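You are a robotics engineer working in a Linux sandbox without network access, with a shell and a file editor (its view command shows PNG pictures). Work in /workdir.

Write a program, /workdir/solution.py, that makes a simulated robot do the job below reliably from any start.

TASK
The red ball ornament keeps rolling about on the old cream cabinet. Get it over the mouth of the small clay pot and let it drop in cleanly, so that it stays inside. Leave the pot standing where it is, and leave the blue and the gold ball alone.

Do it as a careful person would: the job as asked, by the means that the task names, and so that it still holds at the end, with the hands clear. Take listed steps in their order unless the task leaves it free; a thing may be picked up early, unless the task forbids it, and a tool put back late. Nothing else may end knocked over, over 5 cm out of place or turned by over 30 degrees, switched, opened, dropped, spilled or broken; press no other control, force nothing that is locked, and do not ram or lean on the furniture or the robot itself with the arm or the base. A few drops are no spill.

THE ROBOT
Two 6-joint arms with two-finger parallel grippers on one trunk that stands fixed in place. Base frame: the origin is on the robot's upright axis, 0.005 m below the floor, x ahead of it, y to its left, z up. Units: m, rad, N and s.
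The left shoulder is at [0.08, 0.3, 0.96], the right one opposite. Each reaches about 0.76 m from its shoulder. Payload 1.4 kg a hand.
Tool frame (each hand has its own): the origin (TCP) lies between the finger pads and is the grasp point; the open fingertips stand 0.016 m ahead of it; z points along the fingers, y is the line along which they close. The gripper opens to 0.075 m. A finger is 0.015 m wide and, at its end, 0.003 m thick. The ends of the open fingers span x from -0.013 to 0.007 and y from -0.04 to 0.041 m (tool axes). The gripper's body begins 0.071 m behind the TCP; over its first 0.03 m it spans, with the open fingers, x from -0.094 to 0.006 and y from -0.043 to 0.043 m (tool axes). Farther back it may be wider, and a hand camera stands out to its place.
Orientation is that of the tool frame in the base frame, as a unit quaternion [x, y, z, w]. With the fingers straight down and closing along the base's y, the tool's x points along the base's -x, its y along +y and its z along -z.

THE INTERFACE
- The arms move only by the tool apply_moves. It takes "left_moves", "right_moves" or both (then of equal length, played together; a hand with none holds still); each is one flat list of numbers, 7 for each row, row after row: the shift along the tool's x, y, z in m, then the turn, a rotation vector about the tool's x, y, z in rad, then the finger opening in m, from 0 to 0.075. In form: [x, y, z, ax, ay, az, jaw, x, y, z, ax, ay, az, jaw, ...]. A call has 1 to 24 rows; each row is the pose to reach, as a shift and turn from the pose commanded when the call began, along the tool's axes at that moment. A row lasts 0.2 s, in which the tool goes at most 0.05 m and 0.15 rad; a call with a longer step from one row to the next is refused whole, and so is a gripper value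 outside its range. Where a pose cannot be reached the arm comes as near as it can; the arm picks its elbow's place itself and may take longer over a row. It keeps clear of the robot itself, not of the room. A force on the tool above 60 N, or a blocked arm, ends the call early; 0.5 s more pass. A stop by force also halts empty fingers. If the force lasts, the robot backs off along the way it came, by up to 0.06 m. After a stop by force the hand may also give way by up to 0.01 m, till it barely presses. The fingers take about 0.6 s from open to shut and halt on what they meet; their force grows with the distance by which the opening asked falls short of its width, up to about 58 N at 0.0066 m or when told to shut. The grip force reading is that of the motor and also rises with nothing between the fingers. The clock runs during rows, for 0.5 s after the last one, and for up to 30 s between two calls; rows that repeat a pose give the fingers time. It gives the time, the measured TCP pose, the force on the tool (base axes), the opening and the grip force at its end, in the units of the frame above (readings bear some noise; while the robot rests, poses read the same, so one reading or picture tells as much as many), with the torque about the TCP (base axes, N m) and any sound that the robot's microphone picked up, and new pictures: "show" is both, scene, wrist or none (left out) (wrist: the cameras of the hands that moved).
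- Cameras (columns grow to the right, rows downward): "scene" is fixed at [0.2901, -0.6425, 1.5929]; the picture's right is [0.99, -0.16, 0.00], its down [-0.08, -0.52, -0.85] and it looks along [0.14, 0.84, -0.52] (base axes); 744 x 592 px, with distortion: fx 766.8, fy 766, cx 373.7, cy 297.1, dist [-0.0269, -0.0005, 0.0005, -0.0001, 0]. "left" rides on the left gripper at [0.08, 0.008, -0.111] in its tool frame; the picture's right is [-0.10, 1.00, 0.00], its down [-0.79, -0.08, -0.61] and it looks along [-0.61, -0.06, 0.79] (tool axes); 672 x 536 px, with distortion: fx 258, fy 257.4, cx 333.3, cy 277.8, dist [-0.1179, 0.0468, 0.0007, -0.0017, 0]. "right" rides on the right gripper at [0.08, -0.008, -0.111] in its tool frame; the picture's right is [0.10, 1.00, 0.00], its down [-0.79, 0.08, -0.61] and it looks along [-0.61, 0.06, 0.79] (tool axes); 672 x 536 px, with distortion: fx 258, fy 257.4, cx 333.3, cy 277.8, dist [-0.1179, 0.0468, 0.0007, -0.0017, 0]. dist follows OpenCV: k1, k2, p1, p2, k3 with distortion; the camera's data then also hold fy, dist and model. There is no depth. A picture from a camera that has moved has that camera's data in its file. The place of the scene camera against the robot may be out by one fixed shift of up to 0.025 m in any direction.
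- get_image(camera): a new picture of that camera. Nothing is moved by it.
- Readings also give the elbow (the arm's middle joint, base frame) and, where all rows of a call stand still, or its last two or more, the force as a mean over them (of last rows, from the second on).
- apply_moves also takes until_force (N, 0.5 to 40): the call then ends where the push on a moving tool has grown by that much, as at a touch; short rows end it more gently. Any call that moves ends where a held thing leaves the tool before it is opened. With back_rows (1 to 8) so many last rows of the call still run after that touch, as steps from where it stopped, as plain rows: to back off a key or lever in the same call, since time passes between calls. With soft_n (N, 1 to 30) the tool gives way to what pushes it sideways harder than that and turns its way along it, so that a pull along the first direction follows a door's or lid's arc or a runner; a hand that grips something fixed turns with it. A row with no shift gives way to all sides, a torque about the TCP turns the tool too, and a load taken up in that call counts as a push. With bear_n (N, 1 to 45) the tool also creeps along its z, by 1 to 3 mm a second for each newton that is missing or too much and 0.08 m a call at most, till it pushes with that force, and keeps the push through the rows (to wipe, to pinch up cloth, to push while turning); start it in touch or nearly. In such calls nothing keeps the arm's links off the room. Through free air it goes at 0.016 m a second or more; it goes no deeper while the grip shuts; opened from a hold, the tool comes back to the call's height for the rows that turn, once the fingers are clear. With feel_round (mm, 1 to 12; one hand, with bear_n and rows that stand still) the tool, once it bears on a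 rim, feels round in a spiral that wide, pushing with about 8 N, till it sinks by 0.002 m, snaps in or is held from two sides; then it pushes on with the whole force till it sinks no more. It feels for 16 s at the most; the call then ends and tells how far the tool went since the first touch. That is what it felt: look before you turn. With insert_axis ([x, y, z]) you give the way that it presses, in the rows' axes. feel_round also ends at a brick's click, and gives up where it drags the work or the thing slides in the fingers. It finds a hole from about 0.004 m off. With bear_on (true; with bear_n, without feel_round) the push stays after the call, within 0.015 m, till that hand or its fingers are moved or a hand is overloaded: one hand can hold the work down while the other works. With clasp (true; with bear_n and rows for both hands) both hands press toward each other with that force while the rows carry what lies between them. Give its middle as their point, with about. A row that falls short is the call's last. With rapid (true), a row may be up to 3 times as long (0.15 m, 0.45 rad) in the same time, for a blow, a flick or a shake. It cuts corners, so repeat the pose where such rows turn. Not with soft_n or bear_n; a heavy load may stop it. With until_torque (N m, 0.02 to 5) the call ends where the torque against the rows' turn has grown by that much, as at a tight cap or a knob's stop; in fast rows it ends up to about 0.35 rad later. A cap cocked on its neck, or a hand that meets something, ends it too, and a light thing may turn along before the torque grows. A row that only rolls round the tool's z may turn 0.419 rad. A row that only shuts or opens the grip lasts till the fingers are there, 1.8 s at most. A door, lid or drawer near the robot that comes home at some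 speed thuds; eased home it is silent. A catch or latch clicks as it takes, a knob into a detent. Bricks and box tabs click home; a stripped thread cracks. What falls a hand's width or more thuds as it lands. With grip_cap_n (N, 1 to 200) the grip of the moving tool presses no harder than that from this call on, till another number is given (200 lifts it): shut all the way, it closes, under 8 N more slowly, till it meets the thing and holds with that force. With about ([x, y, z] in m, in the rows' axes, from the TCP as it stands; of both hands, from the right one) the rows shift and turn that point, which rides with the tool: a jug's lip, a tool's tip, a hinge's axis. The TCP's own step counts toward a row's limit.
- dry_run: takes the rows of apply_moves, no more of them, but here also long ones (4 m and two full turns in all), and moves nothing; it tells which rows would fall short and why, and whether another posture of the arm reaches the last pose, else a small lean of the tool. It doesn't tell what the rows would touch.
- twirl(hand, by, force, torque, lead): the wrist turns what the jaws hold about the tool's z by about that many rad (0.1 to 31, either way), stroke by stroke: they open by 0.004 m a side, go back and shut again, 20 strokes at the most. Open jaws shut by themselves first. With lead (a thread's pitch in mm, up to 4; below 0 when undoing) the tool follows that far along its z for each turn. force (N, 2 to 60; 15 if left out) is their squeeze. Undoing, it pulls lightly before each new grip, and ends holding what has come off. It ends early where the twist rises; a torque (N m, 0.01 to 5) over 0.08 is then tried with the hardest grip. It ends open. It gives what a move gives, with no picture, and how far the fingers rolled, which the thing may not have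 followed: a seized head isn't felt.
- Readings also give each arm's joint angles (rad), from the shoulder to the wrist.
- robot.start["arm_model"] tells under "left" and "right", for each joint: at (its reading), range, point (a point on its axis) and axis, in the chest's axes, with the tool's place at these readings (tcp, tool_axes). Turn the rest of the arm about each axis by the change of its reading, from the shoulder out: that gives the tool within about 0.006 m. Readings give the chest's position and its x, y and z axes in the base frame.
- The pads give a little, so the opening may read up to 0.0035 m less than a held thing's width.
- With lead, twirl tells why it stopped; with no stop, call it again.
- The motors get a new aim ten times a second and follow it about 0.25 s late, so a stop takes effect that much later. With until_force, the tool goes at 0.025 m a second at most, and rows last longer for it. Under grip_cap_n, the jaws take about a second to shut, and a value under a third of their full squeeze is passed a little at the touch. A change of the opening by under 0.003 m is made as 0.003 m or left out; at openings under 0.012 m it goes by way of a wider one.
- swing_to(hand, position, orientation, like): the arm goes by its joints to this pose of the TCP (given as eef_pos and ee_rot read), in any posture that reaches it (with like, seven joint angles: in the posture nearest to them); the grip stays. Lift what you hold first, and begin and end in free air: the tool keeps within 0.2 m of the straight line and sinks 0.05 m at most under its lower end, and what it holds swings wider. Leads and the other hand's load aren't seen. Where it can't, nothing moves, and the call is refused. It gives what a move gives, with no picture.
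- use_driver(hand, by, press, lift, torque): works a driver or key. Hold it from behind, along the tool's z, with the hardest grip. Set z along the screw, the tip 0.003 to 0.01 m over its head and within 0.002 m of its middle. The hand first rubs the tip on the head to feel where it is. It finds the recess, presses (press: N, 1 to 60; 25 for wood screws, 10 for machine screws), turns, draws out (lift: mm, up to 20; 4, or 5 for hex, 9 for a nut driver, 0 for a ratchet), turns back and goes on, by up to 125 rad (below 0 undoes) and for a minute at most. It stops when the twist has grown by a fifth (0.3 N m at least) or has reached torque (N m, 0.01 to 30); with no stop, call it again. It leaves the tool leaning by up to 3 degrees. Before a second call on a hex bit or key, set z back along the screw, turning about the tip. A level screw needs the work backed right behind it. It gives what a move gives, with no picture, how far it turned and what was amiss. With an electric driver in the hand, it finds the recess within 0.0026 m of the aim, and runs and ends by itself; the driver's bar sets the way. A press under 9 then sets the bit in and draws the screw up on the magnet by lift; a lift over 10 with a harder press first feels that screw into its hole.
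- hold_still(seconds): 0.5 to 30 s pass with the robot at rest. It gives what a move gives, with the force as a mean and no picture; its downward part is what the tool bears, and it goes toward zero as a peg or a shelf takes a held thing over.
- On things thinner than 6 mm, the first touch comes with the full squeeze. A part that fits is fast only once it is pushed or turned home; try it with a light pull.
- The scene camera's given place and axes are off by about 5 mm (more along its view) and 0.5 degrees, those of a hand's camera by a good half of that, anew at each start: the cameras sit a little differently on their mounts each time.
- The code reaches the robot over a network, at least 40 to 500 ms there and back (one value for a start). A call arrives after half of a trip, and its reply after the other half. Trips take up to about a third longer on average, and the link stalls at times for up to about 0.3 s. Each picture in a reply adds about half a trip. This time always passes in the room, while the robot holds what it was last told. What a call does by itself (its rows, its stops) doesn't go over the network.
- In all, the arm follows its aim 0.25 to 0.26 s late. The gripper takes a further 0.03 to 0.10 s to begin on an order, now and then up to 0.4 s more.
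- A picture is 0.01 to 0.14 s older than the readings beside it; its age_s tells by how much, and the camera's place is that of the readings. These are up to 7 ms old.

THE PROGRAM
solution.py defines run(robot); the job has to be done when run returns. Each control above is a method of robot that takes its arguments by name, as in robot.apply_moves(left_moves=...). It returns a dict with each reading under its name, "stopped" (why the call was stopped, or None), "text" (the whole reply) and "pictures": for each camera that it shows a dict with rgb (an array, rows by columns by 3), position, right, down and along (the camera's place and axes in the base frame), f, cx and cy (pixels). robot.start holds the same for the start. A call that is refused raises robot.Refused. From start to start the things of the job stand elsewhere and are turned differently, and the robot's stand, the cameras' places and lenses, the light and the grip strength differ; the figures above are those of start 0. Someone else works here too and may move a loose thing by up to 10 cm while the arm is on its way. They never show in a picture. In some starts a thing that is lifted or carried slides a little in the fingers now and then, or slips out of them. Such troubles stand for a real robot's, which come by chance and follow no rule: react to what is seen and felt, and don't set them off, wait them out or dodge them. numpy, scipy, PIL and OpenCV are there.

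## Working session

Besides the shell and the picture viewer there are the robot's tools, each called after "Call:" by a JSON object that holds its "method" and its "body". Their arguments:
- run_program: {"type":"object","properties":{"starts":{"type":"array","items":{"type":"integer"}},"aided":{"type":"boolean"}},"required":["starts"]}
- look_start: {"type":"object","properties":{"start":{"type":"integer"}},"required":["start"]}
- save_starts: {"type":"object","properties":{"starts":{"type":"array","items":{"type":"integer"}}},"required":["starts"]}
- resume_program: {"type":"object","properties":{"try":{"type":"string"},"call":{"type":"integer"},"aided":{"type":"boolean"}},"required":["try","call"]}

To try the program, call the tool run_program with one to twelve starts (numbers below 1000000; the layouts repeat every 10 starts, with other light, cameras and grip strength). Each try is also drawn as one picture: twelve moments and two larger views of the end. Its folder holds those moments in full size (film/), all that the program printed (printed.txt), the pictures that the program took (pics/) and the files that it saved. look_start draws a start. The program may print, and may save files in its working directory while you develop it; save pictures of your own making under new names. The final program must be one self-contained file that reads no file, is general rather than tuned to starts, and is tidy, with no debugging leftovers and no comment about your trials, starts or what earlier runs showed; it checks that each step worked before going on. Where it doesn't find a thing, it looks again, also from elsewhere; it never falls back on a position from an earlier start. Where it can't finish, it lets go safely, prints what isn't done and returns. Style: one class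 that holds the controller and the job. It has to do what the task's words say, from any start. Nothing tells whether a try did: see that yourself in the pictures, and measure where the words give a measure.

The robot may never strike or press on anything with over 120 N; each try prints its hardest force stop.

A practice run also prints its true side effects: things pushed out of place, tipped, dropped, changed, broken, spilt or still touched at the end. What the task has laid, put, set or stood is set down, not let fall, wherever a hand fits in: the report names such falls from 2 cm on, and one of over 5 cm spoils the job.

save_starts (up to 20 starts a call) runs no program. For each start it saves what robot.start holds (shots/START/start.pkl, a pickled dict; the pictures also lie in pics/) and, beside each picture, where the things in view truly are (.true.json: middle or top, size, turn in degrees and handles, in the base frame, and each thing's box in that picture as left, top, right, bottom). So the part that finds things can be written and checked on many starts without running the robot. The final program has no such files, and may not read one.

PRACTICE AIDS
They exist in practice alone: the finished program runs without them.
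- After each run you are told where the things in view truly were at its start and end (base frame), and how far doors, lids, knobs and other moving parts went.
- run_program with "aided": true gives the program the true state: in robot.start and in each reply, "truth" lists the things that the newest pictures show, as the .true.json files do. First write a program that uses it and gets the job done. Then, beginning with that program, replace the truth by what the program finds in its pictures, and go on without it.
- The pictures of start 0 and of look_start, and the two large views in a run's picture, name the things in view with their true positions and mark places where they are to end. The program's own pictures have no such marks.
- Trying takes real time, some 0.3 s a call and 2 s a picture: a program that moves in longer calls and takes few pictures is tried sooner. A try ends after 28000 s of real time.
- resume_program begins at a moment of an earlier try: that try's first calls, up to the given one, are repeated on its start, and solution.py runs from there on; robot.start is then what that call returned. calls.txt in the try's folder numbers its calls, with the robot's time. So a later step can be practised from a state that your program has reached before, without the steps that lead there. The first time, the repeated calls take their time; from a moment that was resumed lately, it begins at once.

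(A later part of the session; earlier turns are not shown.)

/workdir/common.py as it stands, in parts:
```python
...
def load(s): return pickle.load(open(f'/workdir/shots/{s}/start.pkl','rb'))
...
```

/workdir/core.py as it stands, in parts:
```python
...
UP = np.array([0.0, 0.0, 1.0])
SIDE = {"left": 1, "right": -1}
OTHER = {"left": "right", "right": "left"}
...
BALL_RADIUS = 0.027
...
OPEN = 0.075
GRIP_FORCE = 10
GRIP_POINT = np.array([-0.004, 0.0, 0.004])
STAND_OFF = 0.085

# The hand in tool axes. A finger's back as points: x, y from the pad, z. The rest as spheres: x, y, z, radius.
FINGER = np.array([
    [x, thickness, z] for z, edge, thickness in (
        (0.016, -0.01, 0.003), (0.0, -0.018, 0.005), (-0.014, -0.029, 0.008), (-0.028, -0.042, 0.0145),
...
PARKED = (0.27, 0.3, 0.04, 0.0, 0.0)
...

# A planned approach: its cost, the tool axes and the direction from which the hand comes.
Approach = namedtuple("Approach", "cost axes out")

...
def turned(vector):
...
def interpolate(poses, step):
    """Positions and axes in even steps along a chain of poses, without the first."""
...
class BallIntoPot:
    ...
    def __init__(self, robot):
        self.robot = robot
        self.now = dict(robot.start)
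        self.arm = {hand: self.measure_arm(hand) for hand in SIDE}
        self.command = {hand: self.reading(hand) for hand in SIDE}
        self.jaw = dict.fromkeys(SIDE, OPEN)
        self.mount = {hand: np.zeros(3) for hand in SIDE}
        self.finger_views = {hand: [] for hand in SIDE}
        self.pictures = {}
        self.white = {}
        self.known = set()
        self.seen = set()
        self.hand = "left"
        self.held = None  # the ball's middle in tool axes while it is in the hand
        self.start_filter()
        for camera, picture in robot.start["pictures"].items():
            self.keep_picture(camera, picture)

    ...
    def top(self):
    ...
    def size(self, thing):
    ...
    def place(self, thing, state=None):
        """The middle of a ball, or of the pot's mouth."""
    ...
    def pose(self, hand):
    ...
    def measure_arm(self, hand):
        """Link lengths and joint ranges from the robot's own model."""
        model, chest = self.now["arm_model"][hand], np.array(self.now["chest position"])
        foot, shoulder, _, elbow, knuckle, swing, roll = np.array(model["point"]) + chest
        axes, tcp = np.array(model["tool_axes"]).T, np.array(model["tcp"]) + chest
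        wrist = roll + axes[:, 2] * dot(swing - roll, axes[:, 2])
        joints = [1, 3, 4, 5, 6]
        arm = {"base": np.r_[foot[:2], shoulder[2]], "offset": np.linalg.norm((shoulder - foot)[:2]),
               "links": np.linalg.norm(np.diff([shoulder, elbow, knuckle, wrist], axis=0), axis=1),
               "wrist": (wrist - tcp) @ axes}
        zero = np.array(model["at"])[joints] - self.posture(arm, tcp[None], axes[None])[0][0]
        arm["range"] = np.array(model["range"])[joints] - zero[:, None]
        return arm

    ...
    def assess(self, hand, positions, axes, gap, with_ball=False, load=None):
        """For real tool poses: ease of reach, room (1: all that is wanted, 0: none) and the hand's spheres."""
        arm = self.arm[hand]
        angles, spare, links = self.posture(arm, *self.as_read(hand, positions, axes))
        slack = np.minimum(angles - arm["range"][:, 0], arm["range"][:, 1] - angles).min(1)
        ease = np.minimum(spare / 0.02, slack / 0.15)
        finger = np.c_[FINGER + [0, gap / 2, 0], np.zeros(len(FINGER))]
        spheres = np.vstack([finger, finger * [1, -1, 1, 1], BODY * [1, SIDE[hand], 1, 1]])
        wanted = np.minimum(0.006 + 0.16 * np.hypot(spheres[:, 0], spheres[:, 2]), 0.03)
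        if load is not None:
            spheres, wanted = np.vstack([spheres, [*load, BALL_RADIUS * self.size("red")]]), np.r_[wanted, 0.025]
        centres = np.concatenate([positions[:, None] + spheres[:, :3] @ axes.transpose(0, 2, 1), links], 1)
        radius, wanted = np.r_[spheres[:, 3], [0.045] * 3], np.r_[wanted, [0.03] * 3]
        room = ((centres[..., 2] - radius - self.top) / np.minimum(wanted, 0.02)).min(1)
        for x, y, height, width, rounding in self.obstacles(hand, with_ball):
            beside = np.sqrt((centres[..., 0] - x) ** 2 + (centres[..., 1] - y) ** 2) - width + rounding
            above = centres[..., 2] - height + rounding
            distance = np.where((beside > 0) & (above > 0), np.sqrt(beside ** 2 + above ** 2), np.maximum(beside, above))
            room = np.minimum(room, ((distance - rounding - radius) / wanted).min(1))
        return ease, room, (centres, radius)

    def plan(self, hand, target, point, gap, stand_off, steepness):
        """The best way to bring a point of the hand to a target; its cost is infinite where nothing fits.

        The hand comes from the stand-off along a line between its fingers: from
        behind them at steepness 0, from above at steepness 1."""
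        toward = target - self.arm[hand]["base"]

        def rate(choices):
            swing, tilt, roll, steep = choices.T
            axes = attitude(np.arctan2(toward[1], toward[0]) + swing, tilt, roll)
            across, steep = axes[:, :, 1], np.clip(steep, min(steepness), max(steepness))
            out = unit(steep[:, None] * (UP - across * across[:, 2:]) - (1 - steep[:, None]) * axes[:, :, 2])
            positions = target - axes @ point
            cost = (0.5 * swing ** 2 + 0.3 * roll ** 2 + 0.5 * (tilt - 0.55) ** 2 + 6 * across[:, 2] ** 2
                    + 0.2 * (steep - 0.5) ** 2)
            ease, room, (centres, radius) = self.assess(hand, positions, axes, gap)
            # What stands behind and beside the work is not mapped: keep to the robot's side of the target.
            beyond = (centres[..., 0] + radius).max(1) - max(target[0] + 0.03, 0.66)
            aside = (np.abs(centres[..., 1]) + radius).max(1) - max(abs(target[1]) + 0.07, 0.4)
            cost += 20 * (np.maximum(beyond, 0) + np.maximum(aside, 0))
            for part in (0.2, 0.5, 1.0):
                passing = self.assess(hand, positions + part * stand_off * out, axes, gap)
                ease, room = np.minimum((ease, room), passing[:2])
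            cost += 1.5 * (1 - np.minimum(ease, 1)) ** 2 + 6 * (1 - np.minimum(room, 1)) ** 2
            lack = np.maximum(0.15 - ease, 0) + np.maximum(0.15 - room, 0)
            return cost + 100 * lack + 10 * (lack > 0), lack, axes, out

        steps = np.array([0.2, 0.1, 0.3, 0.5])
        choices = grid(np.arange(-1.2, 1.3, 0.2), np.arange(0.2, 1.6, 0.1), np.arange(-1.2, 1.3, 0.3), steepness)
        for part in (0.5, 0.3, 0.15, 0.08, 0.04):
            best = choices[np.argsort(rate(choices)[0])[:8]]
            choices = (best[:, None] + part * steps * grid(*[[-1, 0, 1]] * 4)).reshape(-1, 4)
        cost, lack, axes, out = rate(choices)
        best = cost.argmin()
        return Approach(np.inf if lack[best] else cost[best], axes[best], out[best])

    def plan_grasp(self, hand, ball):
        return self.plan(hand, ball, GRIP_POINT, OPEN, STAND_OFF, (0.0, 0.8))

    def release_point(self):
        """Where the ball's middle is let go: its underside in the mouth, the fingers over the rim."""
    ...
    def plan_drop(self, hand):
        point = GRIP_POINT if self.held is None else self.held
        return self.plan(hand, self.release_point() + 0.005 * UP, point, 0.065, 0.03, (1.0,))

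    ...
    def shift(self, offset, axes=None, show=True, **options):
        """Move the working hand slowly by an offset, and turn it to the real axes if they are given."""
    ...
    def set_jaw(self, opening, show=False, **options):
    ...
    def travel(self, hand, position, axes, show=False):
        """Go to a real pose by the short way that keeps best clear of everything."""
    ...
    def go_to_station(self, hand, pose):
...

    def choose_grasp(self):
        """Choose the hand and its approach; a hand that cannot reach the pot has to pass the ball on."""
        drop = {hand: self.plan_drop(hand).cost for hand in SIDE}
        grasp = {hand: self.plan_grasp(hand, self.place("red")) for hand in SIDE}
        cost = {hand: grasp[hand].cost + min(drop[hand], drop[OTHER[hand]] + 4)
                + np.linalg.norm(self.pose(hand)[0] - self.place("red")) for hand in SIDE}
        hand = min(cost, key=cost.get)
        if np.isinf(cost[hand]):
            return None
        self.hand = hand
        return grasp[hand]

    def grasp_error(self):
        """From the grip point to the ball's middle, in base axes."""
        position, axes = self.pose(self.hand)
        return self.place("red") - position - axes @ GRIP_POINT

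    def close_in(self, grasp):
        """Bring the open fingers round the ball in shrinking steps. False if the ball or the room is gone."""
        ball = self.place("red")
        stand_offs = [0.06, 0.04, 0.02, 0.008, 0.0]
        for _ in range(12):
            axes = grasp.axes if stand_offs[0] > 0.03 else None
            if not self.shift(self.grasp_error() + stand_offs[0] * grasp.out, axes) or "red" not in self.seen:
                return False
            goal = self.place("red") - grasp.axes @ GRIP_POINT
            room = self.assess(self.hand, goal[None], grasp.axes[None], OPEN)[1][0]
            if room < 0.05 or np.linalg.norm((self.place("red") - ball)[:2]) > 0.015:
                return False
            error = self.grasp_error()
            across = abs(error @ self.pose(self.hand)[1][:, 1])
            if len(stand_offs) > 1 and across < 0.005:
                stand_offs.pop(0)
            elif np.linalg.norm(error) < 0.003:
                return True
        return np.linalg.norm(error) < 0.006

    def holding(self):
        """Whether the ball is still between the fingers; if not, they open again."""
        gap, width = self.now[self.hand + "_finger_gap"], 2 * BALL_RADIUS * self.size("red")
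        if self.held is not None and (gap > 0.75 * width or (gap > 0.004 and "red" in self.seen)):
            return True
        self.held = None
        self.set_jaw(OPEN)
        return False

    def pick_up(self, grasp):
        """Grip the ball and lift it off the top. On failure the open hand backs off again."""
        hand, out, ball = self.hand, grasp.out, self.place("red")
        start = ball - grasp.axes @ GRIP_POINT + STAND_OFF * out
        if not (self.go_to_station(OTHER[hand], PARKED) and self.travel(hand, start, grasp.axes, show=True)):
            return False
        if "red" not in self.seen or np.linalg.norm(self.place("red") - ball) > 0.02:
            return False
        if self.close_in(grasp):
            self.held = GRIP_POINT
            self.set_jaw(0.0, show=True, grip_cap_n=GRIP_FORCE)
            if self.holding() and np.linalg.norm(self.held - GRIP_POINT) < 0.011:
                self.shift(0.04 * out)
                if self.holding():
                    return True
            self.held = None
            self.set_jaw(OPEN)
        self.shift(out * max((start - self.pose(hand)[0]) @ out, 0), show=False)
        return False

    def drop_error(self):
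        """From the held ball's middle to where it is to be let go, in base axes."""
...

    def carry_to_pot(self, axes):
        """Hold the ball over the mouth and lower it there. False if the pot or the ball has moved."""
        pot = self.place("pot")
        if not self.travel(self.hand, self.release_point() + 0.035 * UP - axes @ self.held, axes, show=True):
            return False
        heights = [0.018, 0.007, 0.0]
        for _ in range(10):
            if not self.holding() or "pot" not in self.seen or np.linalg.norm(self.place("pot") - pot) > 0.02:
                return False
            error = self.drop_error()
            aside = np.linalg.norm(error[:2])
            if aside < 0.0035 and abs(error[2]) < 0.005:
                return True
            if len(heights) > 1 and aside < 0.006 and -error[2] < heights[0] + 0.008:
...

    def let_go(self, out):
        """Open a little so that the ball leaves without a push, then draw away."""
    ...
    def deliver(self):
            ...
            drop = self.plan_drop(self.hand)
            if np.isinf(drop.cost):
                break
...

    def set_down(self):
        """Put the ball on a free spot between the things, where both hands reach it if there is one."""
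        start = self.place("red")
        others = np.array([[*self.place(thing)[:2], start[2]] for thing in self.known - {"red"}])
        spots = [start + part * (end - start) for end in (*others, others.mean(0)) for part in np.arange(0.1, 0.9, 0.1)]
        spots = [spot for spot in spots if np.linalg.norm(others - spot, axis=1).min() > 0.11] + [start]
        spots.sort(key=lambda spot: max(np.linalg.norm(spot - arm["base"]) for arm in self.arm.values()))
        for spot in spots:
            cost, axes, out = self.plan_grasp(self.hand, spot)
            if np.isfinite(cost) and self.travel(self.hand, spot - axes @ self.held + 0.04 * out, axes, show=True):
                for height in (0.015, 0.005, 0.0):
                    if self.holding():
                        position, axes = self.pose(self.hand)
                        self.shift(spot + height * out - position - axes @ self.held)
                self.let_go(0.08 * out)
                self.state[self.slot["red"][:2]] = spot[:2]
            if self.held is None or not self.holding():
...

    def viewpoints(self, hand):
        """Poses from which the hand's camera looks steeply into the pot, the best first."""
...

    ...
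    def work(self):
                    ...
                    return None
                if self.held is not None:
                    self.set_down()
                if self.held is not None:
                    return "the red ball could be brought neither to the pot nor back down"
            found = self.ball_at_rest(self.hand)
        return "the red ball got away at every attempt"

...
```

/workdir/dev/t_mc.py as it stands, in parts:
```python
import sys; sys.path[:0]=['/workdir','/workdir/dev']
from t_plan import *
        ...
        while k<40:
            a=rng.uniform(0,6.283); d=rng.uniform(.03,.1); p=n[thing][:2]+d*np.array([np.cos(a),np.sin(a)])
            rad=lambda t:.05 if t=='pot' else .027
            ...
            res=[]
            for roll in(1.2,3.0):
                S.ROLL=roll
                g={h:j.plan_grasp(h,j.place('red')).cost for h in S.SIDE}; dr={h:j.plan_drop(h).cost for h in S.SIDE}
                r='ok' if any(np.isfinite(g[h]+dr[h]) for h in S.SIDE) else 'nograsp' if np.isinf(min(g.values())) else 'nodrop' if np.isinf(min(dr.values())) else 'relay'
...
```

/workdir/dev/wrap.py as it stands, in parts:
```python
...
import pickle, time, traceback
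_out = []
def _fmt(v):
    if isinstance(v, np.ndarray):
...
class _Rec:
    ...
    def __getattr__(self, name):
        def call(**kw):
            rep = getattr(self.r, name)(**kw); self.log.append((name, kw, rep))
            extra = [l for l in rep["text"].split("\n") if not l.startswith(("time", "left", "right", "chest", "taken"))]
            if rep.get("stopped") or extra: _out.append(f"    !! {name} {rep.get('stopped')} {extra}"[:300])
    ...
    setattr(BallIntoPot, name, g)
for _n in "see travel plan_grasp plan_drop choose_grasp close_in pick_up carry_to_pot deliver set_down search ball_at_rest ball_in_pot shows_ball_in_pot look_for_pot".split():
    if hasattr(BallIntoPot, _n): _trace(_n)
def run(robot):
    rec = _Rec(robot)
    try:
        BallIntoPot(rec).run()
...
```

```bash
cd /workdir && python - <<'E'
s=open('/workdir/core.py').read()
def rep(a,b):
    global s
    assert s.count(a)==1,(a,s.count(a)); s=s.replace(a,b)
def sub(a,b,new):
    global s
    i=s.index(a); k=s.index(b,i)
    s=s[:i]+new+s[k:]
rep('''GRIP_POINT = np.array([-0.004, 0.0, 0.004])
STAND_OFF = 0.085
''','''STAND_OFF = 0.085
# The ball's middle in tool axes: between the pads to carry it, at their edge to draw it nearer.
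FULL_GRIP = np.array([-0.004, 0.0, 0.003])
EDGE_GRIP = np.array([0.013, 0.0, 0.005])
''')
rep('''# A planned approach: its cost, the tool axes and the direction from which the hand comes.
Approach = namedtuple("Approach", "cost axes out")''','''# A way to bring a point of the hand to a target: the tool axes and the direction from which it comes.
Approach = namedtuple("Approach", "cost fits point axes out")''')
rep('"""The best way to bring a point of the hand to a target; its cost is infinite where nothing fits.','"""The best way to bring a point of the hand to a target.')
rep('return Approach(np.inf if lack[best] else cost[best], axes[best], out[best])','return Approach(cost[best], lack[best] == 0, point, axes[best], out[best])')
rep('return cost + 100 * lack + 10 * (lack > 0), lack, axes, out','return cost + 100 * (lack + (lack > 0)), lack, axes, out')
rep('''    def plan_grasp(self, hand, ball):
        return self.plan(hand, ball, GRIP_POINT, OPEN''','''    def plan_grasp(self, hand, ball, point=FULL_GRIP):
        return self.plan(hand, ball, point, OPEN''')
rep('point = GRIP_POINT if self.held','point = FULL_GRIP if self.held')
sub('    def choose_grasp','    def holding','''    def choose_grasp(self):
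        """Choose the hand and its approach; a hand that cannot reach the pot has to pass the ball on."""
        ball = self.place("red")
        drop = {hand: self.plan_drop(hand) for hand in SIDE}
        for point in (FULL_GRIP, EDGE_GRIP):
            grasp = {hand: self.plan_grasp(hand, ball, point) for hand in SIDE}
            cost = {hand: grasp[hand].cost + min(drop[hand].cost, drop[OTHER[hand]].cost + 4)
                    + np.linalg.norm(self.pose(hand)[0] - ball) for hand in SIDE if grasp[hand].fits}
            if cost and any(approach.fits for approach in drop.values()):
                self.hand = min(cost, key=cost.get)
                return grasp[self.hand]
        return None

    def gap_to(self, target, point):
        """From a point of the working hand to a target, in base axes."""
        position, axes = self.pose(self.hand)
        return target - position - axes @ point

    def close_in(self, grasp):
        """Bring the open fingers round the ball in shrinking steps. False if the ball or the room is gone."""
        ball = self.place("red")
        error = self.gap_to(ball, grasp.point)
        stand_offs = [0.06, 0.04, 0.02, 0.008, 0.0]
        for _ in range(12):
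            axes = grasp.axes if stand_offs[0] > 0.03 else None
            if not self.shift(error + stand_offs[0] * grasp.out, axes) or "red" not in self.seen:
                return False
            goal = self.place("red") - grasp.axes @ grasp.point
            room = self.assess(self.hand, goal[None], grasp.axes[None], OPEN)[1][0]
            if room < 0.05 or np.linalg.norm((self.place("red") - ball)[:2]) > 0.015:
                return False
            error = self.gap_to(self.place("red"), grasp.point)
            if len(stand_offs) > 1 and abs(error @ grasp.axes[:, 1]) < 0.005:
                stand_offs.pop(0)
            elif np.linalg.norm(error) < 0.003:
                return True
        return np.linalg.norm(error) < 0.006

''')
sub('    def pick_up','    def carry_to_pot','''    def free_spots(self):
        """Places for the ball between the things, and so surely on the top, but clear of them all."""
        ball = self.place("red")
        others = np.array([[*self.place(thing)[:2], ball[2]] for thing in self.known - {"red"}])
        ends = [(a + b) / 2 for a, b in itertools.combinations_with_replacement(others, 2)]
        spots = [ball + part * (end - ball) for end in ends for part in (0.15, 0.3, 0.5, 0.75)]
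        return [spot for spot in spots if np.linalg.norm(others - spot, axis=1).min() > 0.11]

    def draw_nearer(self):
        """Slide the barely held ball over the top to a spot where it is easier to grip."""
        ball, (position, axes) = self.place("red"), self.pose(self.hand)
        best, least = ball, np.inf
        for spot in self.free_spots():
            path = interpolate([(position, axes)] * 2 + [(position + spot - ball, axes)], 0.01)
            ease, room, _ = self.assess(self.hand, *path, OPEN, load=self.held)
            if ease.min() > min(ease[0], 0.2) - 0.05 and room.min() > min(room[0], 0.3) - 0.05:
                cost = min(self.plan_grasp(hand, spot).cost for hand in SIDE) + 10 * np.linalg.norm(spot - ball)
                if cost < least:
                    best, least = spot, cost
        for spot in np.linspace(ball, best, 2 + int(np.linalg.norm(best - ball) / 0.025))[1:]:
            if not self.shift(self.gap_to(spot + 0.002 * UP, self.held)) or not self.holding():
                return
            self.state[self.slot["red"][:2]] = spot[:2]
        self.shift(self.gap_to(best, self.held))

    def pick_up(self, grasp):
        """Grip the ball and lift it off the top. Otherwise the open hand backs off again."""
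        ball = self.place("red")
        start = ball - grasp.axes @ grasp.point + STAND_OFF * grasp.out
        if not (self.go_to_station(OTHER[self.hand], PARKED) and self.travel(self.hand, start, grasp.axes, show=True)):
            return False
        if "red" not in self.seen or np.linalg.norm((self.place("red") - ball)[:2]) > 0.02:
            return False
        if self.close_in(grasp):
            self.held = grasp.point
            self.set_jaw(0.0, show=True, grip_cap_n=GRIP_FORCE)
            if self.holding() and grasp.point is EDGE_GRIP:
                self.draw_nearer()
            elif self.held is not None and np.linalg.norm(self.held - FULL_GRIP) < 0.012:
                self.shift(0.04 * grasp.out)
                if self.holding():
                    return True
        rise = max(start[2] - self.pose(self.hand)[0][2], 0)
        self.let_go(rise * grasp.out / grasp.out[2])
        return False

''')
s=s.replace('self.drop_error()','self.gap_to(self.release_point(), self.held)')
rep('''        self.held = None
        self.set_jaw(min(self.now[self.hand + "_finger_gap"] + 0.014, OPEN))
        self.robot.hold_still(seconds=0.5)
''','''        if self.held is not None:
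            self.held = None
            self.set_jaw(min(self.now[self.hand + "_finger_gap"] + 0.014, OPEN))
            self.robot.hold_still(seconds=0.5)
''')
rep('if np.isinf(drop.cost):','if not drop.fits:')
sub('    def set_down','    def viewpoints','''    def set_down(self):
        """Put the ball on a free spot, if possible one that both hands reach."""
        spots = self.free_spots() + [self.place("red")]
        spots.sort(key=lambda spot: max(np.linalg.norm(spot - arm["base"]) for arm in self.arm.values()))
        for spot in spots:
            _, fits, point, axes, out = self.plan_grasp(self.hand, spot, self.held)
            if fits and self.travel(self.hand, spot - axes @ point + 0.04 * out, axes, show=True):
                for height in (0.015, 0.005, 0.0):
                    if self.holding():
                        self.shift(self.gap_to(spot + height * out, self.held))
                self.let_go(STAND_OFF * out)
                self.state[self.slot["red"][:2]] = spot[:2]
            if self.held is None or not self.holding():
                return

''')
rep('''        room = ((centres[..., 2] - radius - self.top) / np.minimum(wanted, 0.02)).min(1)
''','''        room = ((centres[..., 2] - radius - self.top) / np.minimum(wanted, 0.02)).min(1)
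        if load is not None:
            centres = np.concatenate([centres, (positions + axes @ load)[:, None]], 1)
            radius, wanted = np.r_[radius, BALL_RADIUS * self.size("red")], np.r_[wanted, 0.025]
''')
rep('''        if load is not None:
            spheres, wanted = np.vstack([spheres, [*load, BALL_RADIUS * self.size("red")]]), np.r_[wanted, 0.025]
''','')
assert 'GRIP_POINT' not in s
open('/workdir/core.py','w').write(s)
w=open('/workdir/dev/wrap.py').read()
w=w.replace('self.drop_error()','self.gap_to(self.release_point(), self.held)').replace('self.grasp_error()',"self.gap_to(self.place('red'), FULL_GRIP)").replace('set_down search','set_down draw_nearer search')
w=w.replace('''    rec = _Rec(robot)
''','''    if "arm_model" not in robot.start or len(robot.start.get("pictures") or {}) < 3:
        robot.start["arm_model"] = _ARM
        robot.start["pictures"] = {c: robot.get_image(camera=c)["pictures"][c] for c in ("scene", "left", "right")}
    rec = _Rec(robot)
''')
import sys; sys.path.insert(0,'/workdir')
from common import *
am=load(3)['arm_model']
am={h:{k:np.array(v).tolist() for k,v in am[h].items()} for h in('left','right')}
w=w.replace('_out = []\n','_out = []\n_ARM = '+repr(am)+'\n')
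open('/workdir/dev/wrap.py','w').write(w)
m=open('/workdir/dev/t_mc.py').read()
m=m.replace("for roll in(1.2,3.0):\n                S.ROLL=roll","for gp in(S.FULL_GRIP,S.EDGE_GRIP):\n                c=lambda a: a.cost if a.fits else np.inf").replace("j.plan_grasp(h,j.place('red')).cost","c(j.plan_grasp(h,j.place('red'),gp))").replace("j.plan_drop(h).cost","c(j.plan_drop(h))").replace('uniform(.03,.1)','uniform(.05,.1)')
open('/workdir/dev/t_mc.py','w').write(m)
E
cat core.py dev/wrap.py > solution.py; python dev/t_mc.py | tail -40; cat > dev/tr.sh <<'E'
grep -v 'plan_' /workdir/runs/$1/trace.txt | sed -e 's/ top [0-9.]* size [0-9. ]*/ /; s/, {..}//; s/-> None//; s/blue\[[^]]*\]/B/; s/gold\[[^]]*\]/G/; s/ \[[0-9.]*s\]$//; s/  */ /g' | cut -c1-150
E
cat runs/009_start3/calls.txt | tail -3
```

```text
1 red ['nograsp', 'ok'] [ 0.742 -0.113] pot rel [-0.174 -0.176] blue rel [-0.193  0.12 ]
1 red ['nograsp', 'ok'] [ 0.733 -0.084] pot rel [-0.165 -0.205] blue rel [-0.184  0.091]
1 red ['nograsp', 'ok'] [ 0.737 -0.08 ] pot rel [-0.169 -0.209] blue rel [-0.188  0.087]
1 red ['nograsp', 'ok'] [ 0.742 -0.12 ] pot rel [-0.174 -0.169] blue rel [-0.193  0.127]
2 pot ['nograsp', 'ok'] [0.611 0.13 ] pot rel [-0.084  0.037] blue rel [-0.076  0.248]
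2 pot ['nograsp', 'ok'] [0.611 0.13 ] pot rel [-0.081  0.046] blue rel [-0.076  0.248]
2 pot ['nograsp', 'ok'] [0.611 0.13 ] pot rel [-0.088  0.047] blue rel [-0.076  0.248]
3 red ['nograsp', 'ok'] [ 0.703 -0.003] pot rel [-0.08 -0.3 ] blue rel [-0.16  0.03]
3 red ['nograsp', 'ok'] [ 0.703 -0.009] pot rel [-0.08  -0.294] blue rel [-0.16   0.036]
6 red ['nograsp', 'ok'] [ 0.695 -0.008] pot rel [-0.152 -0.144] blue rel [-0.099  0.153]
6 red ['nograsp', 'ok'] [ 0.708 -0.001] pot rel [-0.165 -0.151] blue rel [-0.112  0.146]
6 red ['nograsp', 'ok'] [ 0.721 -0.009] pot rel [-0.178 -0.143] blue rel [-0.125  0.154]
6 red ['nograsp', 'ok'] [ 0.718 -0.017] pot rel [-0.175 -0.135] blue rel [-0.122  0.162]
6 red ['nograsp', 'ok'] [ 0.706 -0.029] pot rel [-0.163 -0.123] blue rel [-0.11   0.174]
Counter({('pot', ('ok',)): 397, ('red', ('ok',)): 389, ('red', ('nograsp', 'ok')): 11, ('pot', ('nograsp', 'ok')): 3})
7 13.3 s hold_still
8 13.5 s get_image
9 18.4 s apply_moves
```

Call:
{"method": "resume_program", "body": {"try": "009_start3", "call": 9, "aided": true}}

```text
start 3: the program ran to its end; ended at 123 s after 58 calls; force stops 0; side effects: none; picture: runs/010_start3/film.png
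truly, at the start (base frame, m): ball ornament middle [0.649, -0.072, 0.936], turned 34.0 degrees; clay pot middle [0.623, -0.303, 0.951], turned -91.0 degrees; old cabinet left drawer middle [0.552, 0.234, 0.763], slid to 0.0 (shut 0.0, open 0.38); old cabinet right drawer middle [0.572, -0.145, 0.763], slid to 0.0 (shut 0.0, open 0.38); ball ornament middle [0.543, 0.027, 0.936], turned -177.0 degrees; ball ornament middle [0.734, -0.182, 0.936], turned -177.0 degrees
truly, at the end (base frame, m): ball ornament middle [0.623, -0.301, 0.939], turned -83.0 degrees; clay pot middle [0.623, -0.303, 0.951], turned -91.0 degrees; old cabinet left drawer middle [0.552, 0.234, 0.763], slid to 0.0 (shut 0.0, open 0.38); ball ornament middle [0.543, 0.027, 0.936], turned -177.0 degrees; old cabinet right drawer middle [0.572, -0.145, 0.763], slid to 0.0 (shut 0.0, open 0.38)
truly, parts that move: old cabinet left drawer slides from 0 (shut) to 380 (open) mm: 0 at the start, 0 to 0 on the way, 0 at the end; old cabinet right drawer slides from 0 (shut) to 380 (open) mm: 0 at the start, 0 to 0 on the way, 0 at the end
Done: the red ball lies in the clay pot.
```

```bash
cd /workdir && sh dev/tr.sh 010_start3
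```

```text
 18.4 #0 see(scene) pot[0.658, -0.285] B G red[0.773, -0.072]
 21.2 #2 see(left, True) pot[0.63, -0.309] B G gerr [ 449.2 -400.9 -148.8]
 21.2 #3 see(right, True) pot[0.627, -0.312] B G red[0.739, -0.104]
 21.2 #3 choose_grasp() -> (1.863, True, [0.013, 0.0, 0.005], <head 26 tilt 61 side -25>, [-0.6232, -0.0585, 0.7799])
 25.3 #4 travel(left, [0.27, 0.3, 0.936], <head 0 tilt 0 side 0>) -> True
 29.7 #5 see(right) red[0.738, -0.096] gerr [ 52.7 10.8 -82.4]
 29.7 #5 travel(right, [0.6843, -0.1027, 1.0003], <head 26 tilt 61 side -25>) -> True
 31.7 #6 see(right) red[0.736, -0.097] gerr [ 33.1 -9.1 -61.6]
 33.4 #7 see(right) red[0.734, -0.1] gerr [ 24.2 -11.8 -42.7]
 35.0 #8 see(right) red[0.734, -0.102] gerr [ 8.4 -12.6 -33.2]
 36.5 #9 see(right) red[0.734, -0.103] gerr [ 4.6 -9.3 -20.3]
 37.9 #10 see(right) red[0.736, -0.101] gerr [ -0.9 -9. -14.1]
 37.9 #10 close_in((1.863, True, [0.013, 0.0, 0.005], <head 26 tilt 61 side -25>, [-0.6232, -0.0585, 0.7799])) -> True
 41.5 #11 see(right) red[0.736, -0.101] held [10.8 -0.8 2.7] derr [-111. -206.5 83.2] gap 0.0487
 44.6 #12 see(right) red[0.736, -0.101] held [10.9 -0.8 2.3] derr [ -91. -209. 83.2] gap 0.0487
 46.4 #13 see(right) red[0.712, -0.096] held [10.9 -0.8 2.7] derr [ -63.3 -218.4 83.5] gap 0.0487
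 48.0 #14 see(right) red[0.689, -0.091] held [10.9 -0.7 2.4] derr [ -39.4 -222.1 83.5] gap 0.0487
 49.2 #15 see(right) red[0.665, -0.086] held [10.9 -0.7 2.3] derr [ -39.4 -222. 83.5] gap 0.0487
 49.2 #15 draw_nearer() 
 54.9 #18 pick_up((1.863, True, [0.013, 0.0, 0.005], <head 26 tilt 61 side -25>, [-0.6232, -0.0585, 0.7799])) -> False
 54.9 #19 see(right, True) red[0.665, -0.086] gerr [ 51.4 -5.3 -70.3]
 54.9 #21 see(right, True) red[0.665, -0.086] gerr [ 51.2 -5.4 -70.2]
 54.9 #21 ball_at_rest(right) -> True
 54.9 #21 choose_grasp() -> (0.049, True, [-0.004, 0.0, 0.003], <head 14 tilt 48 side 0>, [-0.402, -0.1016, 0.91])
 60.2 #22 see(right) G red[0.669, -0.09] gerr [ 39.2 3.3 -89.5]
 60.2 #22 travel(right, [0.6264, -0.0962, 1.0017], <head 14 tilt 48 side 0>) -> True
 62.2 #23 see(right) G red[0.67, -0.09] gerr [ 25.9 8.3 -52.3]
 63.8 #24 see(right) G red[0.669, -0.09] gerr [ 13.4 4.3 -41. ]
 65.5 #25 see(right) G red[0.668, -0.09] gerr [ 5.6 1.7 -22.6]
 66.9 #26 see(right) G red[0.67, -0.09] gerr [ 4.4 1.1 -7.1]
 68.4 #27 see(right) G red[0.672, -0.089] gerr [4.6 1.3 6.7]
 69.8 #28 see(right) G red[0.67, -0.09] gerr [-4.1 -1.4 -3.3]
 71.0 #29 see(right) G red[0.669, -0.089] gerr [-2.7 -0.7 7.3]
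 72.3 #30 see(right) G red[0.67, -0.089] gerr [0.3 0.1 6.5]
 73.6 #31 see(right) G red[0.67, -0.089] gerr [3.5 1.3 4.6]
 74.9 #32 see(right) G red[0.668, -0.09] gerr [ -1.6 -0.2 -14.6]
 76.3 #33 see(right) G red[0.67, -0.089] gerr [1.6 0.3 6.9]
 77.6 #34 see(right) G red[0.669, -0.09] gerr [-1.9 -0.6 -7.5]
 77.6 #34 close_in((0.049, True, [-0.004, 0.0, 0.003], <head 14 tilt 48 side 0>, [-0.402, -0.1016, 0.91])) -> False
 80.7 #35 pick_up((0.049, True, [-0.004, 0.0, 0.003], <head 14 tilt 48 side 0>, [-0.402, -0.1016, 0.91])) -> False
 80.7 #36 see(right, True) G red[0.67, -0.09] gerr [ 26.9 10. -60.2]
 80.7 #38 see(right, True) G red[0.67, -0.09] gerr [ 26.7 9.9 -60.2]
 80.7 #38 ball_at_rest(right) -> True
 80.7 #38 choose_grasp() -> (0.047, True, [-0.004, 0.0, 0.003], <head 14 tilt 48 side 0>, [-0.4019, -0.1017, 0.91])
 84.6 #39 see(right) G red[0.67, -0.09] gerr [ 31.9 10.1 -78.7]
 84.6 #39 travel(right, [0.6313, -0.0998, 1.0012], <head 14 tilt 48 side 0>) -> True
 86.5 #40 see(right) G red[0.67, -0.09] gerr [ 26.7 7.3 -72.6]
 88.5 #41 see(right) G red[0.671, -0.09] gerr [ 16.6 1.8 -34.9]
 90.2 #42 see(right) G red[0.671, -0.09] gerr [ 10.3 -0.1 -13.8]
 91.7 #43 see(right) G red[0.671, -0.09] gerr [ 3.1 -1.1 -8.2]
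 93.1 #44 see(right) G red[0.672, -0.089] gerr [-0.3 0.4 -0.8]
 93.1 #44 close_in((0.047, True, [-0.004, 0.0, 0.003], <head 14 tilt 48 side 0>, [-0.4019, -0.1017, 0.91])) -> True
 96.2 #45 see(right) G red[0.672, -0.089] held [-6. -0.1 -2.7] derr [ -43.7 -218.5 82.4] gap 0.0478
 98.5 #46 see(right) G red[0.672, -0.089] held [-6.2 -0.1 -2.6] derr [ -29.9 -213.6 56.9] gap 0.0478
 98.5 #46 pick_up((0.047, True, [-0.004, 0.0, 0.003], <head 14 tilt 48 side 0>, [-0.4019, -0.1017, 0.91])) -> True
 103.5 #47 see(right) pot[0.628, -0.306] G red[0.672, -0.089] held [-5.5 0.1 -3.4] derr [ 6.8 1.1 -39.4] gap 0.0478
103.5 #47 travel(right, [0.6263, -0.3088, 1.0367], <head -1 tilt 71 side 0>) -> True
 105.2 #48 see(right) pot[0.628, -0.306] G red[0.671, -0.089] held [-5.6 0.1 -3.2] derr [ 1.9 1.5 -24.7] gap 0.0478
 106.8 #49 see(right) pot[0.628, -0.306] G held [-5.6 0.1 -3.2] derr [-1. 0.9 -7.7] gap 0.0478
 108.1 #50 see(right) pot[0.628, -0.306] G held [-5.6 0.1 -3.2] derr [-0.4 0.6 0.4] gap 0.0478
108.1 #50 carry_to_pot(<head -1 tilt 71 side 0>) -> True
112.7 #53 deliver() -> True
 117.5 #54 see(right) pot[0.628, -0.305] G gerr [ 43.2 128.2 -168.4]
117.5 #54 travel(right, [0.6241, -0.2258, 1.0906], <head -1 tilt 50 side -50>) -> True
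117.5 #54 shows_ball_in_pot(right) -> True
117.5 #54 ball_in_pot() -> True
122.7 #55 travel(right, [0.27, -0.3, 0.938], <head 0 tilt 0 side 0>) -> True
```

```bash
cd /workdir && cat > dev/t_servo.py <<'E'
import sys; sys.path[:0]=['/workdir','/workdir/dev']
from common import *
import core as S
def steps(run):
    log=pickle.load(open(f'runs/{run}/log.pkl','rb'))
    rd=lambda r,h:(np.array(r[h+'_eef_pos']),Rot.from_quat(r[h+'_ee_rot']).as_matrix())
    cmd={h:rd(log[0][2],h) for h in S.SIDE}; prev=dict(cmd); q={h:np.array(log[0][2][h+'_joint angles']) for h in S.SIDE}
    for i,(n,kw,r) in enumerate(log):
        for h in S.SIDE:
            if h+'_moves' in kw:
                row=np.array(kw[h+'_moves'][-7:]); p,a=cmd[h]; d=a@row[:3]; cmd[h]=(p+d,a@S.turned(row[3:6])); now=rd(r,h); q1=np.array(r[h+'_joint angles'])
                yield i,h,d,now[0]-prev[h][0],now[0]-cmd[h][0],q1-q[h],r
                prev[h]=now; q[h]=q1
if __name__=='__main__':
    a,b=map(int,sys.argv[2:4])
    for i,h,d,m,lag,dq,r in steps(sys.argv[1]):
        if a<=i<=b: print(i,h[0],'cmd',np.round(1000*d,1),'moved',np.round(1000*m,1),'read-cmd',np.round(1000*lag,1),'dq',np.int32(np.round(1000*dq))[[0,1,3,4,5,6]],'F',r[h+'_wrist_force'])
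E
python dev/t_servo.py 010_start3 22 50 | sed 's/  */ /g'
```

```text
22 r cmd [14.5 -7. 18.5] moved [12.9 -8.5 20.1] read-cmd [ 25.7 -195.8 -225.7] dq [ -30 253 -653 609 133 614] F [-7.7, -3.0, -3.2]
23 r cmd [ 28.6 8.2 -23.9] moved [ 13.2 -4.4 -37. ] read-cmd [ 10.3 -208.4 -238.8] dq [-14 71 4 -42 2 5] F [-4.7, -1.5, -0.5]
24 r cmd [13.5 9.7 -9.4] moved [ 12. 4.1 -11.5] read-cmd [ 8.8 -214. -240.9] dq [ 0 46 -23 -43 1 0] F [1.0, 0.4, 2.3]
25 r cmd [ 13.5 7.7 -17.7] moved [ 6.3 2.5 -19.2] read-cmd [ 1.6 -219.3 -242.4] dq [ 0 22 39 -68 2 0] F [-2.8, 0.0, 0.5]
26 r cmd [ 8.3 4.2 -12.4] moved [ 3.4 1.4 -15.9] read-cmd [ -3.3 -222.1 -245.9] dq [ 0 18 29 -46 0 0] F [-1.2, 0.4, 2.4]
27 r cmd [ 6.3 3.6 -4.2] moved [ 1.3 0. -14.1] read-cmd [ -8.3 -225.7 -255.8] dq [ 0 28 -5 -7 0 0] F [-9.4, -2.4, -1.3]
28 r cmd [0.5 1.5 8.1] moved [7.3 2.4 9.9] read-cmd [ -1.5 -224.9 -253.9] dq [ -2 36 -94 44 0 0] F [-9.2, -3.6, -2.2]
29 r cmd [-1.4 -2. -4.8] moved [-1.9 -0.4 -9.9] read-cmd [ -1.9 -223.2 -259. ] dq [ 2 -8 49 -37 -2 2] F [7.0, 3.8, 3.4]
30 r cmd [-5.1 -2.8 5.2] moved [-2.1 -0.2 1.4] read-cmd [ 1.1 -220.7 -262.9] dq [ 0 -11 10 6 2 0] F [13.6, 5.3, 1.7]
31 r cmd [-2.6 -0.9 5.9] moved [-2.7 -1.6 1.7] read-cmd [ 1. -221.3 -267.1] dq [ 0 2 -19 33 -2 0] F [-2.2, 0.6, -2.1]
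32 r cmd [0.4 1.5 5.7] moved [ 3. 0.9 18.7] read-cmd [ 3.6 -221.9 -254.1] dq [ -2 2 -65 42 0 0] F [-9.1, -3.1, -2.5]
33 r cmd [ 5.1 1.8 -13.7] moved [ -1.4 -0.4 -21.5] read-cmd [ -2.9 -224.2 -261.9] dq [ 0 0 77 -63 0 0] F [-3.5, -0.7, -0.5]
34 r cmd [-1.8 -0.4 6.8] moved [ 2.5 0.7 14. ] read-cmd [ 1.4 -223.1 -254.7] dq [ 0 0 -47 29 0 0] F [-13.2, -5.0, -3.7]
35 r cmd [-52.9 -29. 47.2] moved [-29.7 -8.7 54.8] read-cmd [ 24.6 -202.8 -247.1] dq [ 6 -133 9 149 2 0] F [8.4, 3.3, 2.3]
39 r cmd [-11.8 -2.5 8.6] moved [-5.2 0.2 18.3] read-cmd [ 31.2 -200.1 -237.4] dq [ 3 -49 28 -5 -2 0] F [5.2, 1.6, 1.9]
40 r cmd [ 15.5 10.3 -17.7] moved [ 5. 2.9 -7.1] read-cmd [ 20.7 -207.5 -226.8] dq [ 0 4 33 -55 -1 -2] F [0.3, -0.9, 0.5]
41 r cmd [ 23.4 12.6 -27. ] moved [ 10.5 5.1 -38.2] read-cmd [ 7.9 -215. -238. ] dq [ 0 68 22 -69 -4 4] F [0.2, -0.7, 1.1]
42 r cmd [ 14.4 5.3 -10.7] moved [ 6.4 0.1 -20.9] read-cmd [-1.000e-01 -2.203e+02 -2.482e+02] dq [ -3 49 -13 -20 -2 -9] F [-6.7, -3.5, -1.4]
43 r cmd [ 9. 2.4 -2.5] moved [ 7.8 0.6 -6. ] read-cmd [ -1.3 -222.1 -251.7] dq [ -4 40 -48 2 -3 -3] F [-8.0, -2.7, -1.5]
44 r cmd [ 6.5 1.4 -5.8] moved [ 4.5 -0.9 -8.1] read-cmd [ -3.4 -224.4 -254. ] dq [ -5 24 -14 -12 -4 -2] F [-14.7, -4.5, -3.9]
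45 r cmd [0. 0. 0.] moved [-0.1 0.2 -3.8] read-cmd [ -3.5 -224.2 -257.8] dq [ 0 5 4 -3 -5 0] F [-7.2, -2.6, 0.3]
46 r cmd [-27.6 -15.2 24.6] moved [-14.4 -4.8 25.7] read-cmd [ 9.8 -213.9 -256.8] dq [ 0 -73 26 61 0 0] F [6.1, 1.9, 0.4]
47 r cmd [ 15.1 -221.5 65.1] moved [ -27.4 -212.9 97.5] read-cmd [ -32.7 -205.3 -224.4] dq [-363 -609 890 -716 -75 -67] F [3.0, 0.7, 0.2]
48 r cmd [ 14.6 6.9 -15.7] moved [ 5.4 0.9 -15.4] read-cmd [ -41.9 -211.2 -224. ] dq [ 1 30 30 -68 2 0] F [-1.3, 0.1, 1.4]
49 r cmd [ 8.7 5.1 -14.8] moved [ 2.7 1. -17.1] read-cmd [ -47.8 -215.3 -226.3] dq [ 2 26 35 -65 2 0] F [1.0, 0.4, 2.4]
50 r cmd [ 2.2 1.9 -7.3] moved [-0.7 0.4 -8.2] read-cmd [ -50.7 -216.8 -227.2] dq [ 2 7 22 -28 1 0] F [0.3, -0.1, 2.2]
```

```bash
cd /workdir && python dev/t_servo.py 010_start3 0 22 | sed 's/  */ /g' | cut -c1-100;  python dev/t_servo.py 009_start6 0 22 | sed 's/  */ /g' | cut -c1-100
```

```text
1 l cmd [ 92.4 -96.1 188.8] moved [ 17.7 0.5 120. ] read-cmd [-74.7 96.6 -68.8] dq [ 2 -33 -470 329 
1 r cmd [ 96.9 94.7 187.2] moved [ 19. -0.8 117.1] read-cmd [-77.9 -95.5 -70.1] dq [ -12 -34 -459 31
4 l cmd [ 46.3 -14. -128.4] moved [ -14.3 3.6 -131.6] read-cmd [-135.3 114.2 -72. ] dq [ -9 38 510 -
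5 r cmd [292.2 314.3 128.3] moved [397.6 188.2 -55.8] read-cmd [ 27.5 -221.6 -254.2] dq [ 281 877 -5
6 r cmd [ 17. 24.8 -11.2] moved [ 17.6 18.7 -19.8] read-cmd [ 28.1 -227.7 -262.9] dq [ 22 126 -145 1
7 r cmd [ 15.3 4.2 -10.2] moved [ 7.1 -0.6 -17.9] read-cmd [ 19.8 -232.5 -270.5] dq [ -3 54 -38 -2 9
8 r cmd [17.6 3.5 -5.5] moved [15.9 -1. -9.6] read-cmd [ 18.1 -237. -274.6] dq [ -11 93 -128 23 -5 -
9 r cmd [10.7 0.6 -9.3] moved [ 3.7 -4. -12.8] read-cmd [ 11.1 -241.7 -278.1] dq [ -8 24 -2 -12 -7 0
10 r cmd [ 7.5 3.4 -2.8] moved [ 7.2 1.7 -7.1] read-cmd [ 10.8 -243.4 -282.4] dq [ 0 51 -66 8 -2 0] 
11 r cmd [0. 0. 0.] moved [ 1.5 -0.3 -2.6] read-cmd [ 12.3 -243.7 -285. ] dq [-2 9 -2 -8 -2 -6] F [-
12 r cmd [-22.5 -1.9 -10. ] moved [-19.8 2.7 0. ] read-cmd [ 15. -239.1 -275. ] dq [ 16 -142 274 -14
13 r cmd [-26.3 -0.8 -11.7] moved [-27.9 9.2 -0.2] read-cmd [ 13.4 -229.1 -263.5] dq [ 33 -120 220 -
14 r cmd [-21.5 -3.8 -9.6] moved [-23.6 3.8 -0.1] read-cmd [ 11.2 -221.4 -254.1] dq [ 22 -91 156 -60
15 r cmd [ 0.5 0.6 -0.1] moved [ 0.1 -0.1 0. ] read-cmd [ 10.8 -222.1 -253.9] dq [0 0 0 0 0 0] F [3.
16 r cmd [0. 0. 0.] moved [-0.4 -0.2 -0.6] read-cmd [ 10.4 -222.3 -254.5] dq [0 0 0 4 0 0] F [3.4, 0
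18 r cmd [-69.7 -32.2 33.3] moved [-52.8 -4.2 60.6] read-cmd [ 27.3 -194.3 -227.2] dq [ 34 -251 160 
22 r cmd [14.5 -7. 18.5] moved [12.9 -8.5 20.1] read-cmd [ 25.7 -195.8 -225.7] dq [ -30 253 -653 609
1 l cmd [ 53.7 -97.9 289.7] moved [ 53.1 -96.1 289.1] read-cmd [-0.6 1.8 -0.6] dq [ 304 -162 -954 46
1 r cmd [-37.3 100.9 290.1] moved [-37.9 97.8 290.2] read-cmd [-0.6 -3.1 0.1] dq [ 312 -494 -517 353
4 r cmd [ -90.2 -99.3 -211.8] moved [ -89.9 -94.3 -208.4] read-cmd [-0.3 1.9 3.5] dq [-303 -149 913 
5 l cmd [ 238.3 -146.9 -157.3] moved [ 236.7 -147. -153.6] read-cmd [-2.2 1.7 3.1] dq [ 166 774 -301
6 l cmd [ 14.1 -2.6 -28.3] moved [ 13.4 -4.6 -26.2] read-cmd [-3. -0.3 5.3] dq [ -4 65 -7 -54 2 5] F
7 l cmd [ 10.6 2.2 -20.7] moved [ 9.4 0.2 -21. ] read-cmd [-4.1 -2.3 4.9] dq [ -5 49 -7 -30 9 2] F [
8 l cmd [ 10.3 1.6 -17.9] moved [ 12.2 2.2 -18.3] read-cmd [-2.3 -1.7 4.6] dq [-12 52 -21 -35 0 0] F
9 l cmd [ 3.9 -1.5 -11.8] moved [ 4.5 -1.7 -5.8] read-cmd [-1.6 -2. 10.5] dq [ 0 14 2 -28 0 0] F [-1
10 l cmd [ 3.2 -0.8 -14.1] moved [ 3.6 -0.7 -15.1] read-cmd [-1.2 -1.8 9.5] dq [ -2 21 19 -36 0 0] F
11 l cmd [0. 0. 0.] moved [ 0.6 -0.5 -1.7] read-cmd [-0.6 -2.3 7.8] dq [ 0 4 2 -6 -2 0] F [-5.9, 2.5
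12 l cmd [-17.8 2.9 35.7] moved [-15.8 4.9 19.1] read-cmd [ 1.3 -0.4 -8.8] dq [ 4 -68 35 58 0 0] F [
13 l cmd [ -81.7 -205.7 97.6] moved [ -81.3 -204.1 87.7] read-cmd [ 1.7 1.3 -18.8] dq [ 296 -54 -40 
14 l cmd [ 1.7 0.8 -7.5] moved [ 0.9 0.1 -0.6] read-cmd [ 0.9 0.5 -11.9] dq [ -2 -14 37 -37 -3 0] F 
15 l cmd [ 1.8 1.3 -14. ] moved [ 0.7 0.7 -14.3] read-cmd [ -0.1 -0.1 -12.2] dq [ -1 -9 71 -59 -4 -1
16 l cmd [0. 0. 0.] moved [-0.8 -0.2 -1.6] read-cmd [ -0.9 -0.3 -13.8] dq [ 0 2 -2 5 2 1] F [0.6, 0.
18 l cmd [-0. -0. 30.] moved [-0.2 0.2 49.9] read-cmd [-1.1 -0.1 6.1] dq [ -2 5 -171 121 -7 -5] F [-
19 l cmd [38.4 33.2 86.1] moved [40.8 29.8 68.5] read-cmd [ 1.3 -3.5 -11.5] dq [-253 63 -33 -224 -51
20 l cmd [-310.7 417.3 -199. ] moved [-311.3 419.1 -187.7] read-cmd [ 0.6 -1.7 -0.3] dq [ -499 -917 
```

```bash
cd /workdir && python - <<'E'
import pickle
log=pickle.load(open('runs/010_start3/log.pkl','rb'))
print(log[1][2]['stopped']); print([l for l in log[1][2]['text'].split('\n') if not l.startswith(('left_','right_','chest'))]); print([k for k in log[1][2] if not k.startswith(('left_','right_'))])
s=open('dev/t_servo.py').read()
s=s.replace("prev[h]=now; q[h]=q1","prev[h]=now; q[h]=q1\n                if np.linalg.norm(now[0]-cmd[h][0])>.025: cmd[h]=now")
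open('dev/t_servo.py','w').write(s)
w=open('dev/wrap.py').read()
w=w.replace('("time", "left", "right", "chest", "taken")','("time", "left_", "right_", "chest", "taken")')
open('dev/wrap.py','w').write(w)
E
python dev/t_servo.py 010_start3 22 46 | sed 's/  */ /g'
```

```text
None
['time: 21.2', 'left hand out of reach, approached as far as the arm can: row 6 (row 6: joint 4 at its end (1 is at the shoulder); short by 0.023 m and 0.035 rad)', 'right hand out of reach, approached as far as the arm can: row 6 (row 6: joint 4 at its end (1 is at the shoulder); short by 0.029 m and 0.035 rad)', "left joints allow a turn about the tool's z of: [1.92, -1.92]", "right joints allow a turn about the tool's z of: [1.745, -1.745]"]
['stopped', 'text', 'time', 'left hand out of reach, approached as far as the arm can', 'right hand out of reach, approached as far as the arm can', "left joints allow a turn about the tool's z of", "right joints allow a turn about the tool's z of", 'chest position', 'chest axes', 'truth', 'pictures']
22 r cmd [ 18.5 -11.5 11.3] moved [12.9 -8.5 20.1] read-cmd [-2.4 3. 12.5] dq [ -30 253 -653 609 133 614] F [-7.7, -3.0, -3.2]
23 r cmd [ 15.1 -2.8 -34.9] moved [ 13.2 -4.4 -37. ] read-cmd [-4.3 1.4 10.4] dq [-14 71 4 -42 2 5] F [-4.7, -1.5, -0.5]
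24 r cmd [ 9.8 4.2 -15.9] moved [ 12. 4.1 -11.5] read-cmd [-2.1 1.3 14.7] dq [ 0 46 -23 -43 1 0] F [1.0, 0.4, 2.3]
25 r cmd [ 5.4 2.2 -22.8] moved [ 6.3 2.5 -19.2] read-cmd [-1.2 1.6 18.4] dq [ 0 22 39 -68 2 0] F [-2.8, 0.0, 0.5]
26 r cmd [ 2.4 0.9 -15.3] moved [ 3.4 1.4 -15.9] read-cmd [-0.1 2.1 17.8] dq [ 0 18 29 -46 0 0] F [-1.2, 0.4, 2.4]
27 r cmd [ 4.4 1.1 -7.1] moved [ 1.3 0. -14.1] read-cmd [-3.2 1. 10.8] dq [ 0 28 -5 -7 0 0] F [-9.4, -2.4, -1.3]
28 r cmd [4.6 1.3 6.7] moved [7.3 2.4 9.9] read-cmd [-0.5 2.1 14. ] dq [ -2 36 -94 44 0 0] F [-9.2, -3.6, -2.2]
29 r cmd [-4.1 -1.4 -3.3] moved [-1.9 -0.4 -9.9] read-cmd [1.6 3.1 7.4] dq [ 2 -8 49 -37 -2 2] F [7.0, 3.8, 3.4]
30 r cmd [-2.7 -0.7 7.3] moved [-2.1 -0.2 1.4] read-cmd [2.2 3.6 1.5] dq [ 0 -11 10 6 2 0] F [13.6, 5.3, 1.7]
31 r cmd [0.3 0.1 6.5] moved [-2.7 -1.6 1.7] read-cmd [-0.8 1.9 -3.4] dq [ 0 2 -19 33 -2 0] F [-2.2, 0.6, -2.1]
32 r cmd [3.5 1.3 4.6] moved [ 3. 0.9 18.7] read-cmd [-1.3 1.5 10.7] dq [ -2 2 -65 42 0 0] F [-9.1, -3.1, -2.5]
33 r cmd [ -1.6 -0.2 -14.6] moved [ -1.4 -0.4 -21.5] read-cmd [-1.1 1.3 3.9] dq [ 0 0 77 -63 0 0] F [-3.5, -0.7, -0.5]
34 r cmd [1.6 0.3 6.9] moved [ 2.5 0.7 14. ] read-cmd [-0.2 1.7 11. ] dq [ 0 0 -47 29 0 0] F [-13.2, -5.0, -3.7]
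35 r cmd [-30.8 -7.8 69.7] moved [-29.7 -8.7 54.8] read-cmd [ 0.9 0.8 -3.9] dq [ 6 -133 9 149 2 0] F [8.4, 3.3, 2.3]
39 r cmd [-6.5 2. 13.1] moved [-5.2 0.2 18.3] read-cmd [ 2.3 -1. 1.2] dq [ 3 -49 28 -5 -2 0] F [5.2, 1.6, 1.9]
40 r cmd [ 7.8 4. -24.1] moved [ 5. 2.9 -7.1] read-cmd [-0.5 -2.1 18.3] dq [ 0 4 33 -55 -1 -2] F [0.3, -0.9, 0.5]
41 r cmd [ 10.7 3.2 -36.2] moved [ 10.5 5.1 -38.2] read-cmd [-0.7 -0.2 16.3] dq [ 0 68 22 -69 -4 4] F [0.2, -0.7, 1.1]
42 r cmd [ 8.6 -0.3 -16.7] moved [ 6.4 0.1 -20.9] read-cmd [-2.8 0.2 12. ] dq [ -3 49 -13 -20 -2 -9] F [-6.7, -3.5, -1.4]
43 r cmd [ 7. -1. -6.5] moved [ 7.8 0.6 -6. ] read-cmd [-2.1 1.7 12.5] dq [ -4 40 -48 2 -3 -3] F [-8.0, -2.7, -1.5]
44 r cmd [ 3.1 -1.1 -8.2] moved [ 4.5 -0.9 -8.1] read-cmd [-0.7 1.9 12.6] dq [ -5 24 -14 -12 -4 -2] F [-14.7, -4.5, -3.9]
45 r cmd [0. 0. 0.] moved [-0.1 0.2 -3.8] read-cmd [-0.8 2.1 8.8] dq [ 0 5 4 -3 -5 0] F [-7.2, -2.6, 0.3]
46 r cmd [-16.1 -4.1 36.4] moved [-14.4 -4.8 25.7] read-cmd [ 0.9 1.4 -1.9] dq [ 0 -73 26 61 0 0] F [6.1, 1.9, 0.4]
```

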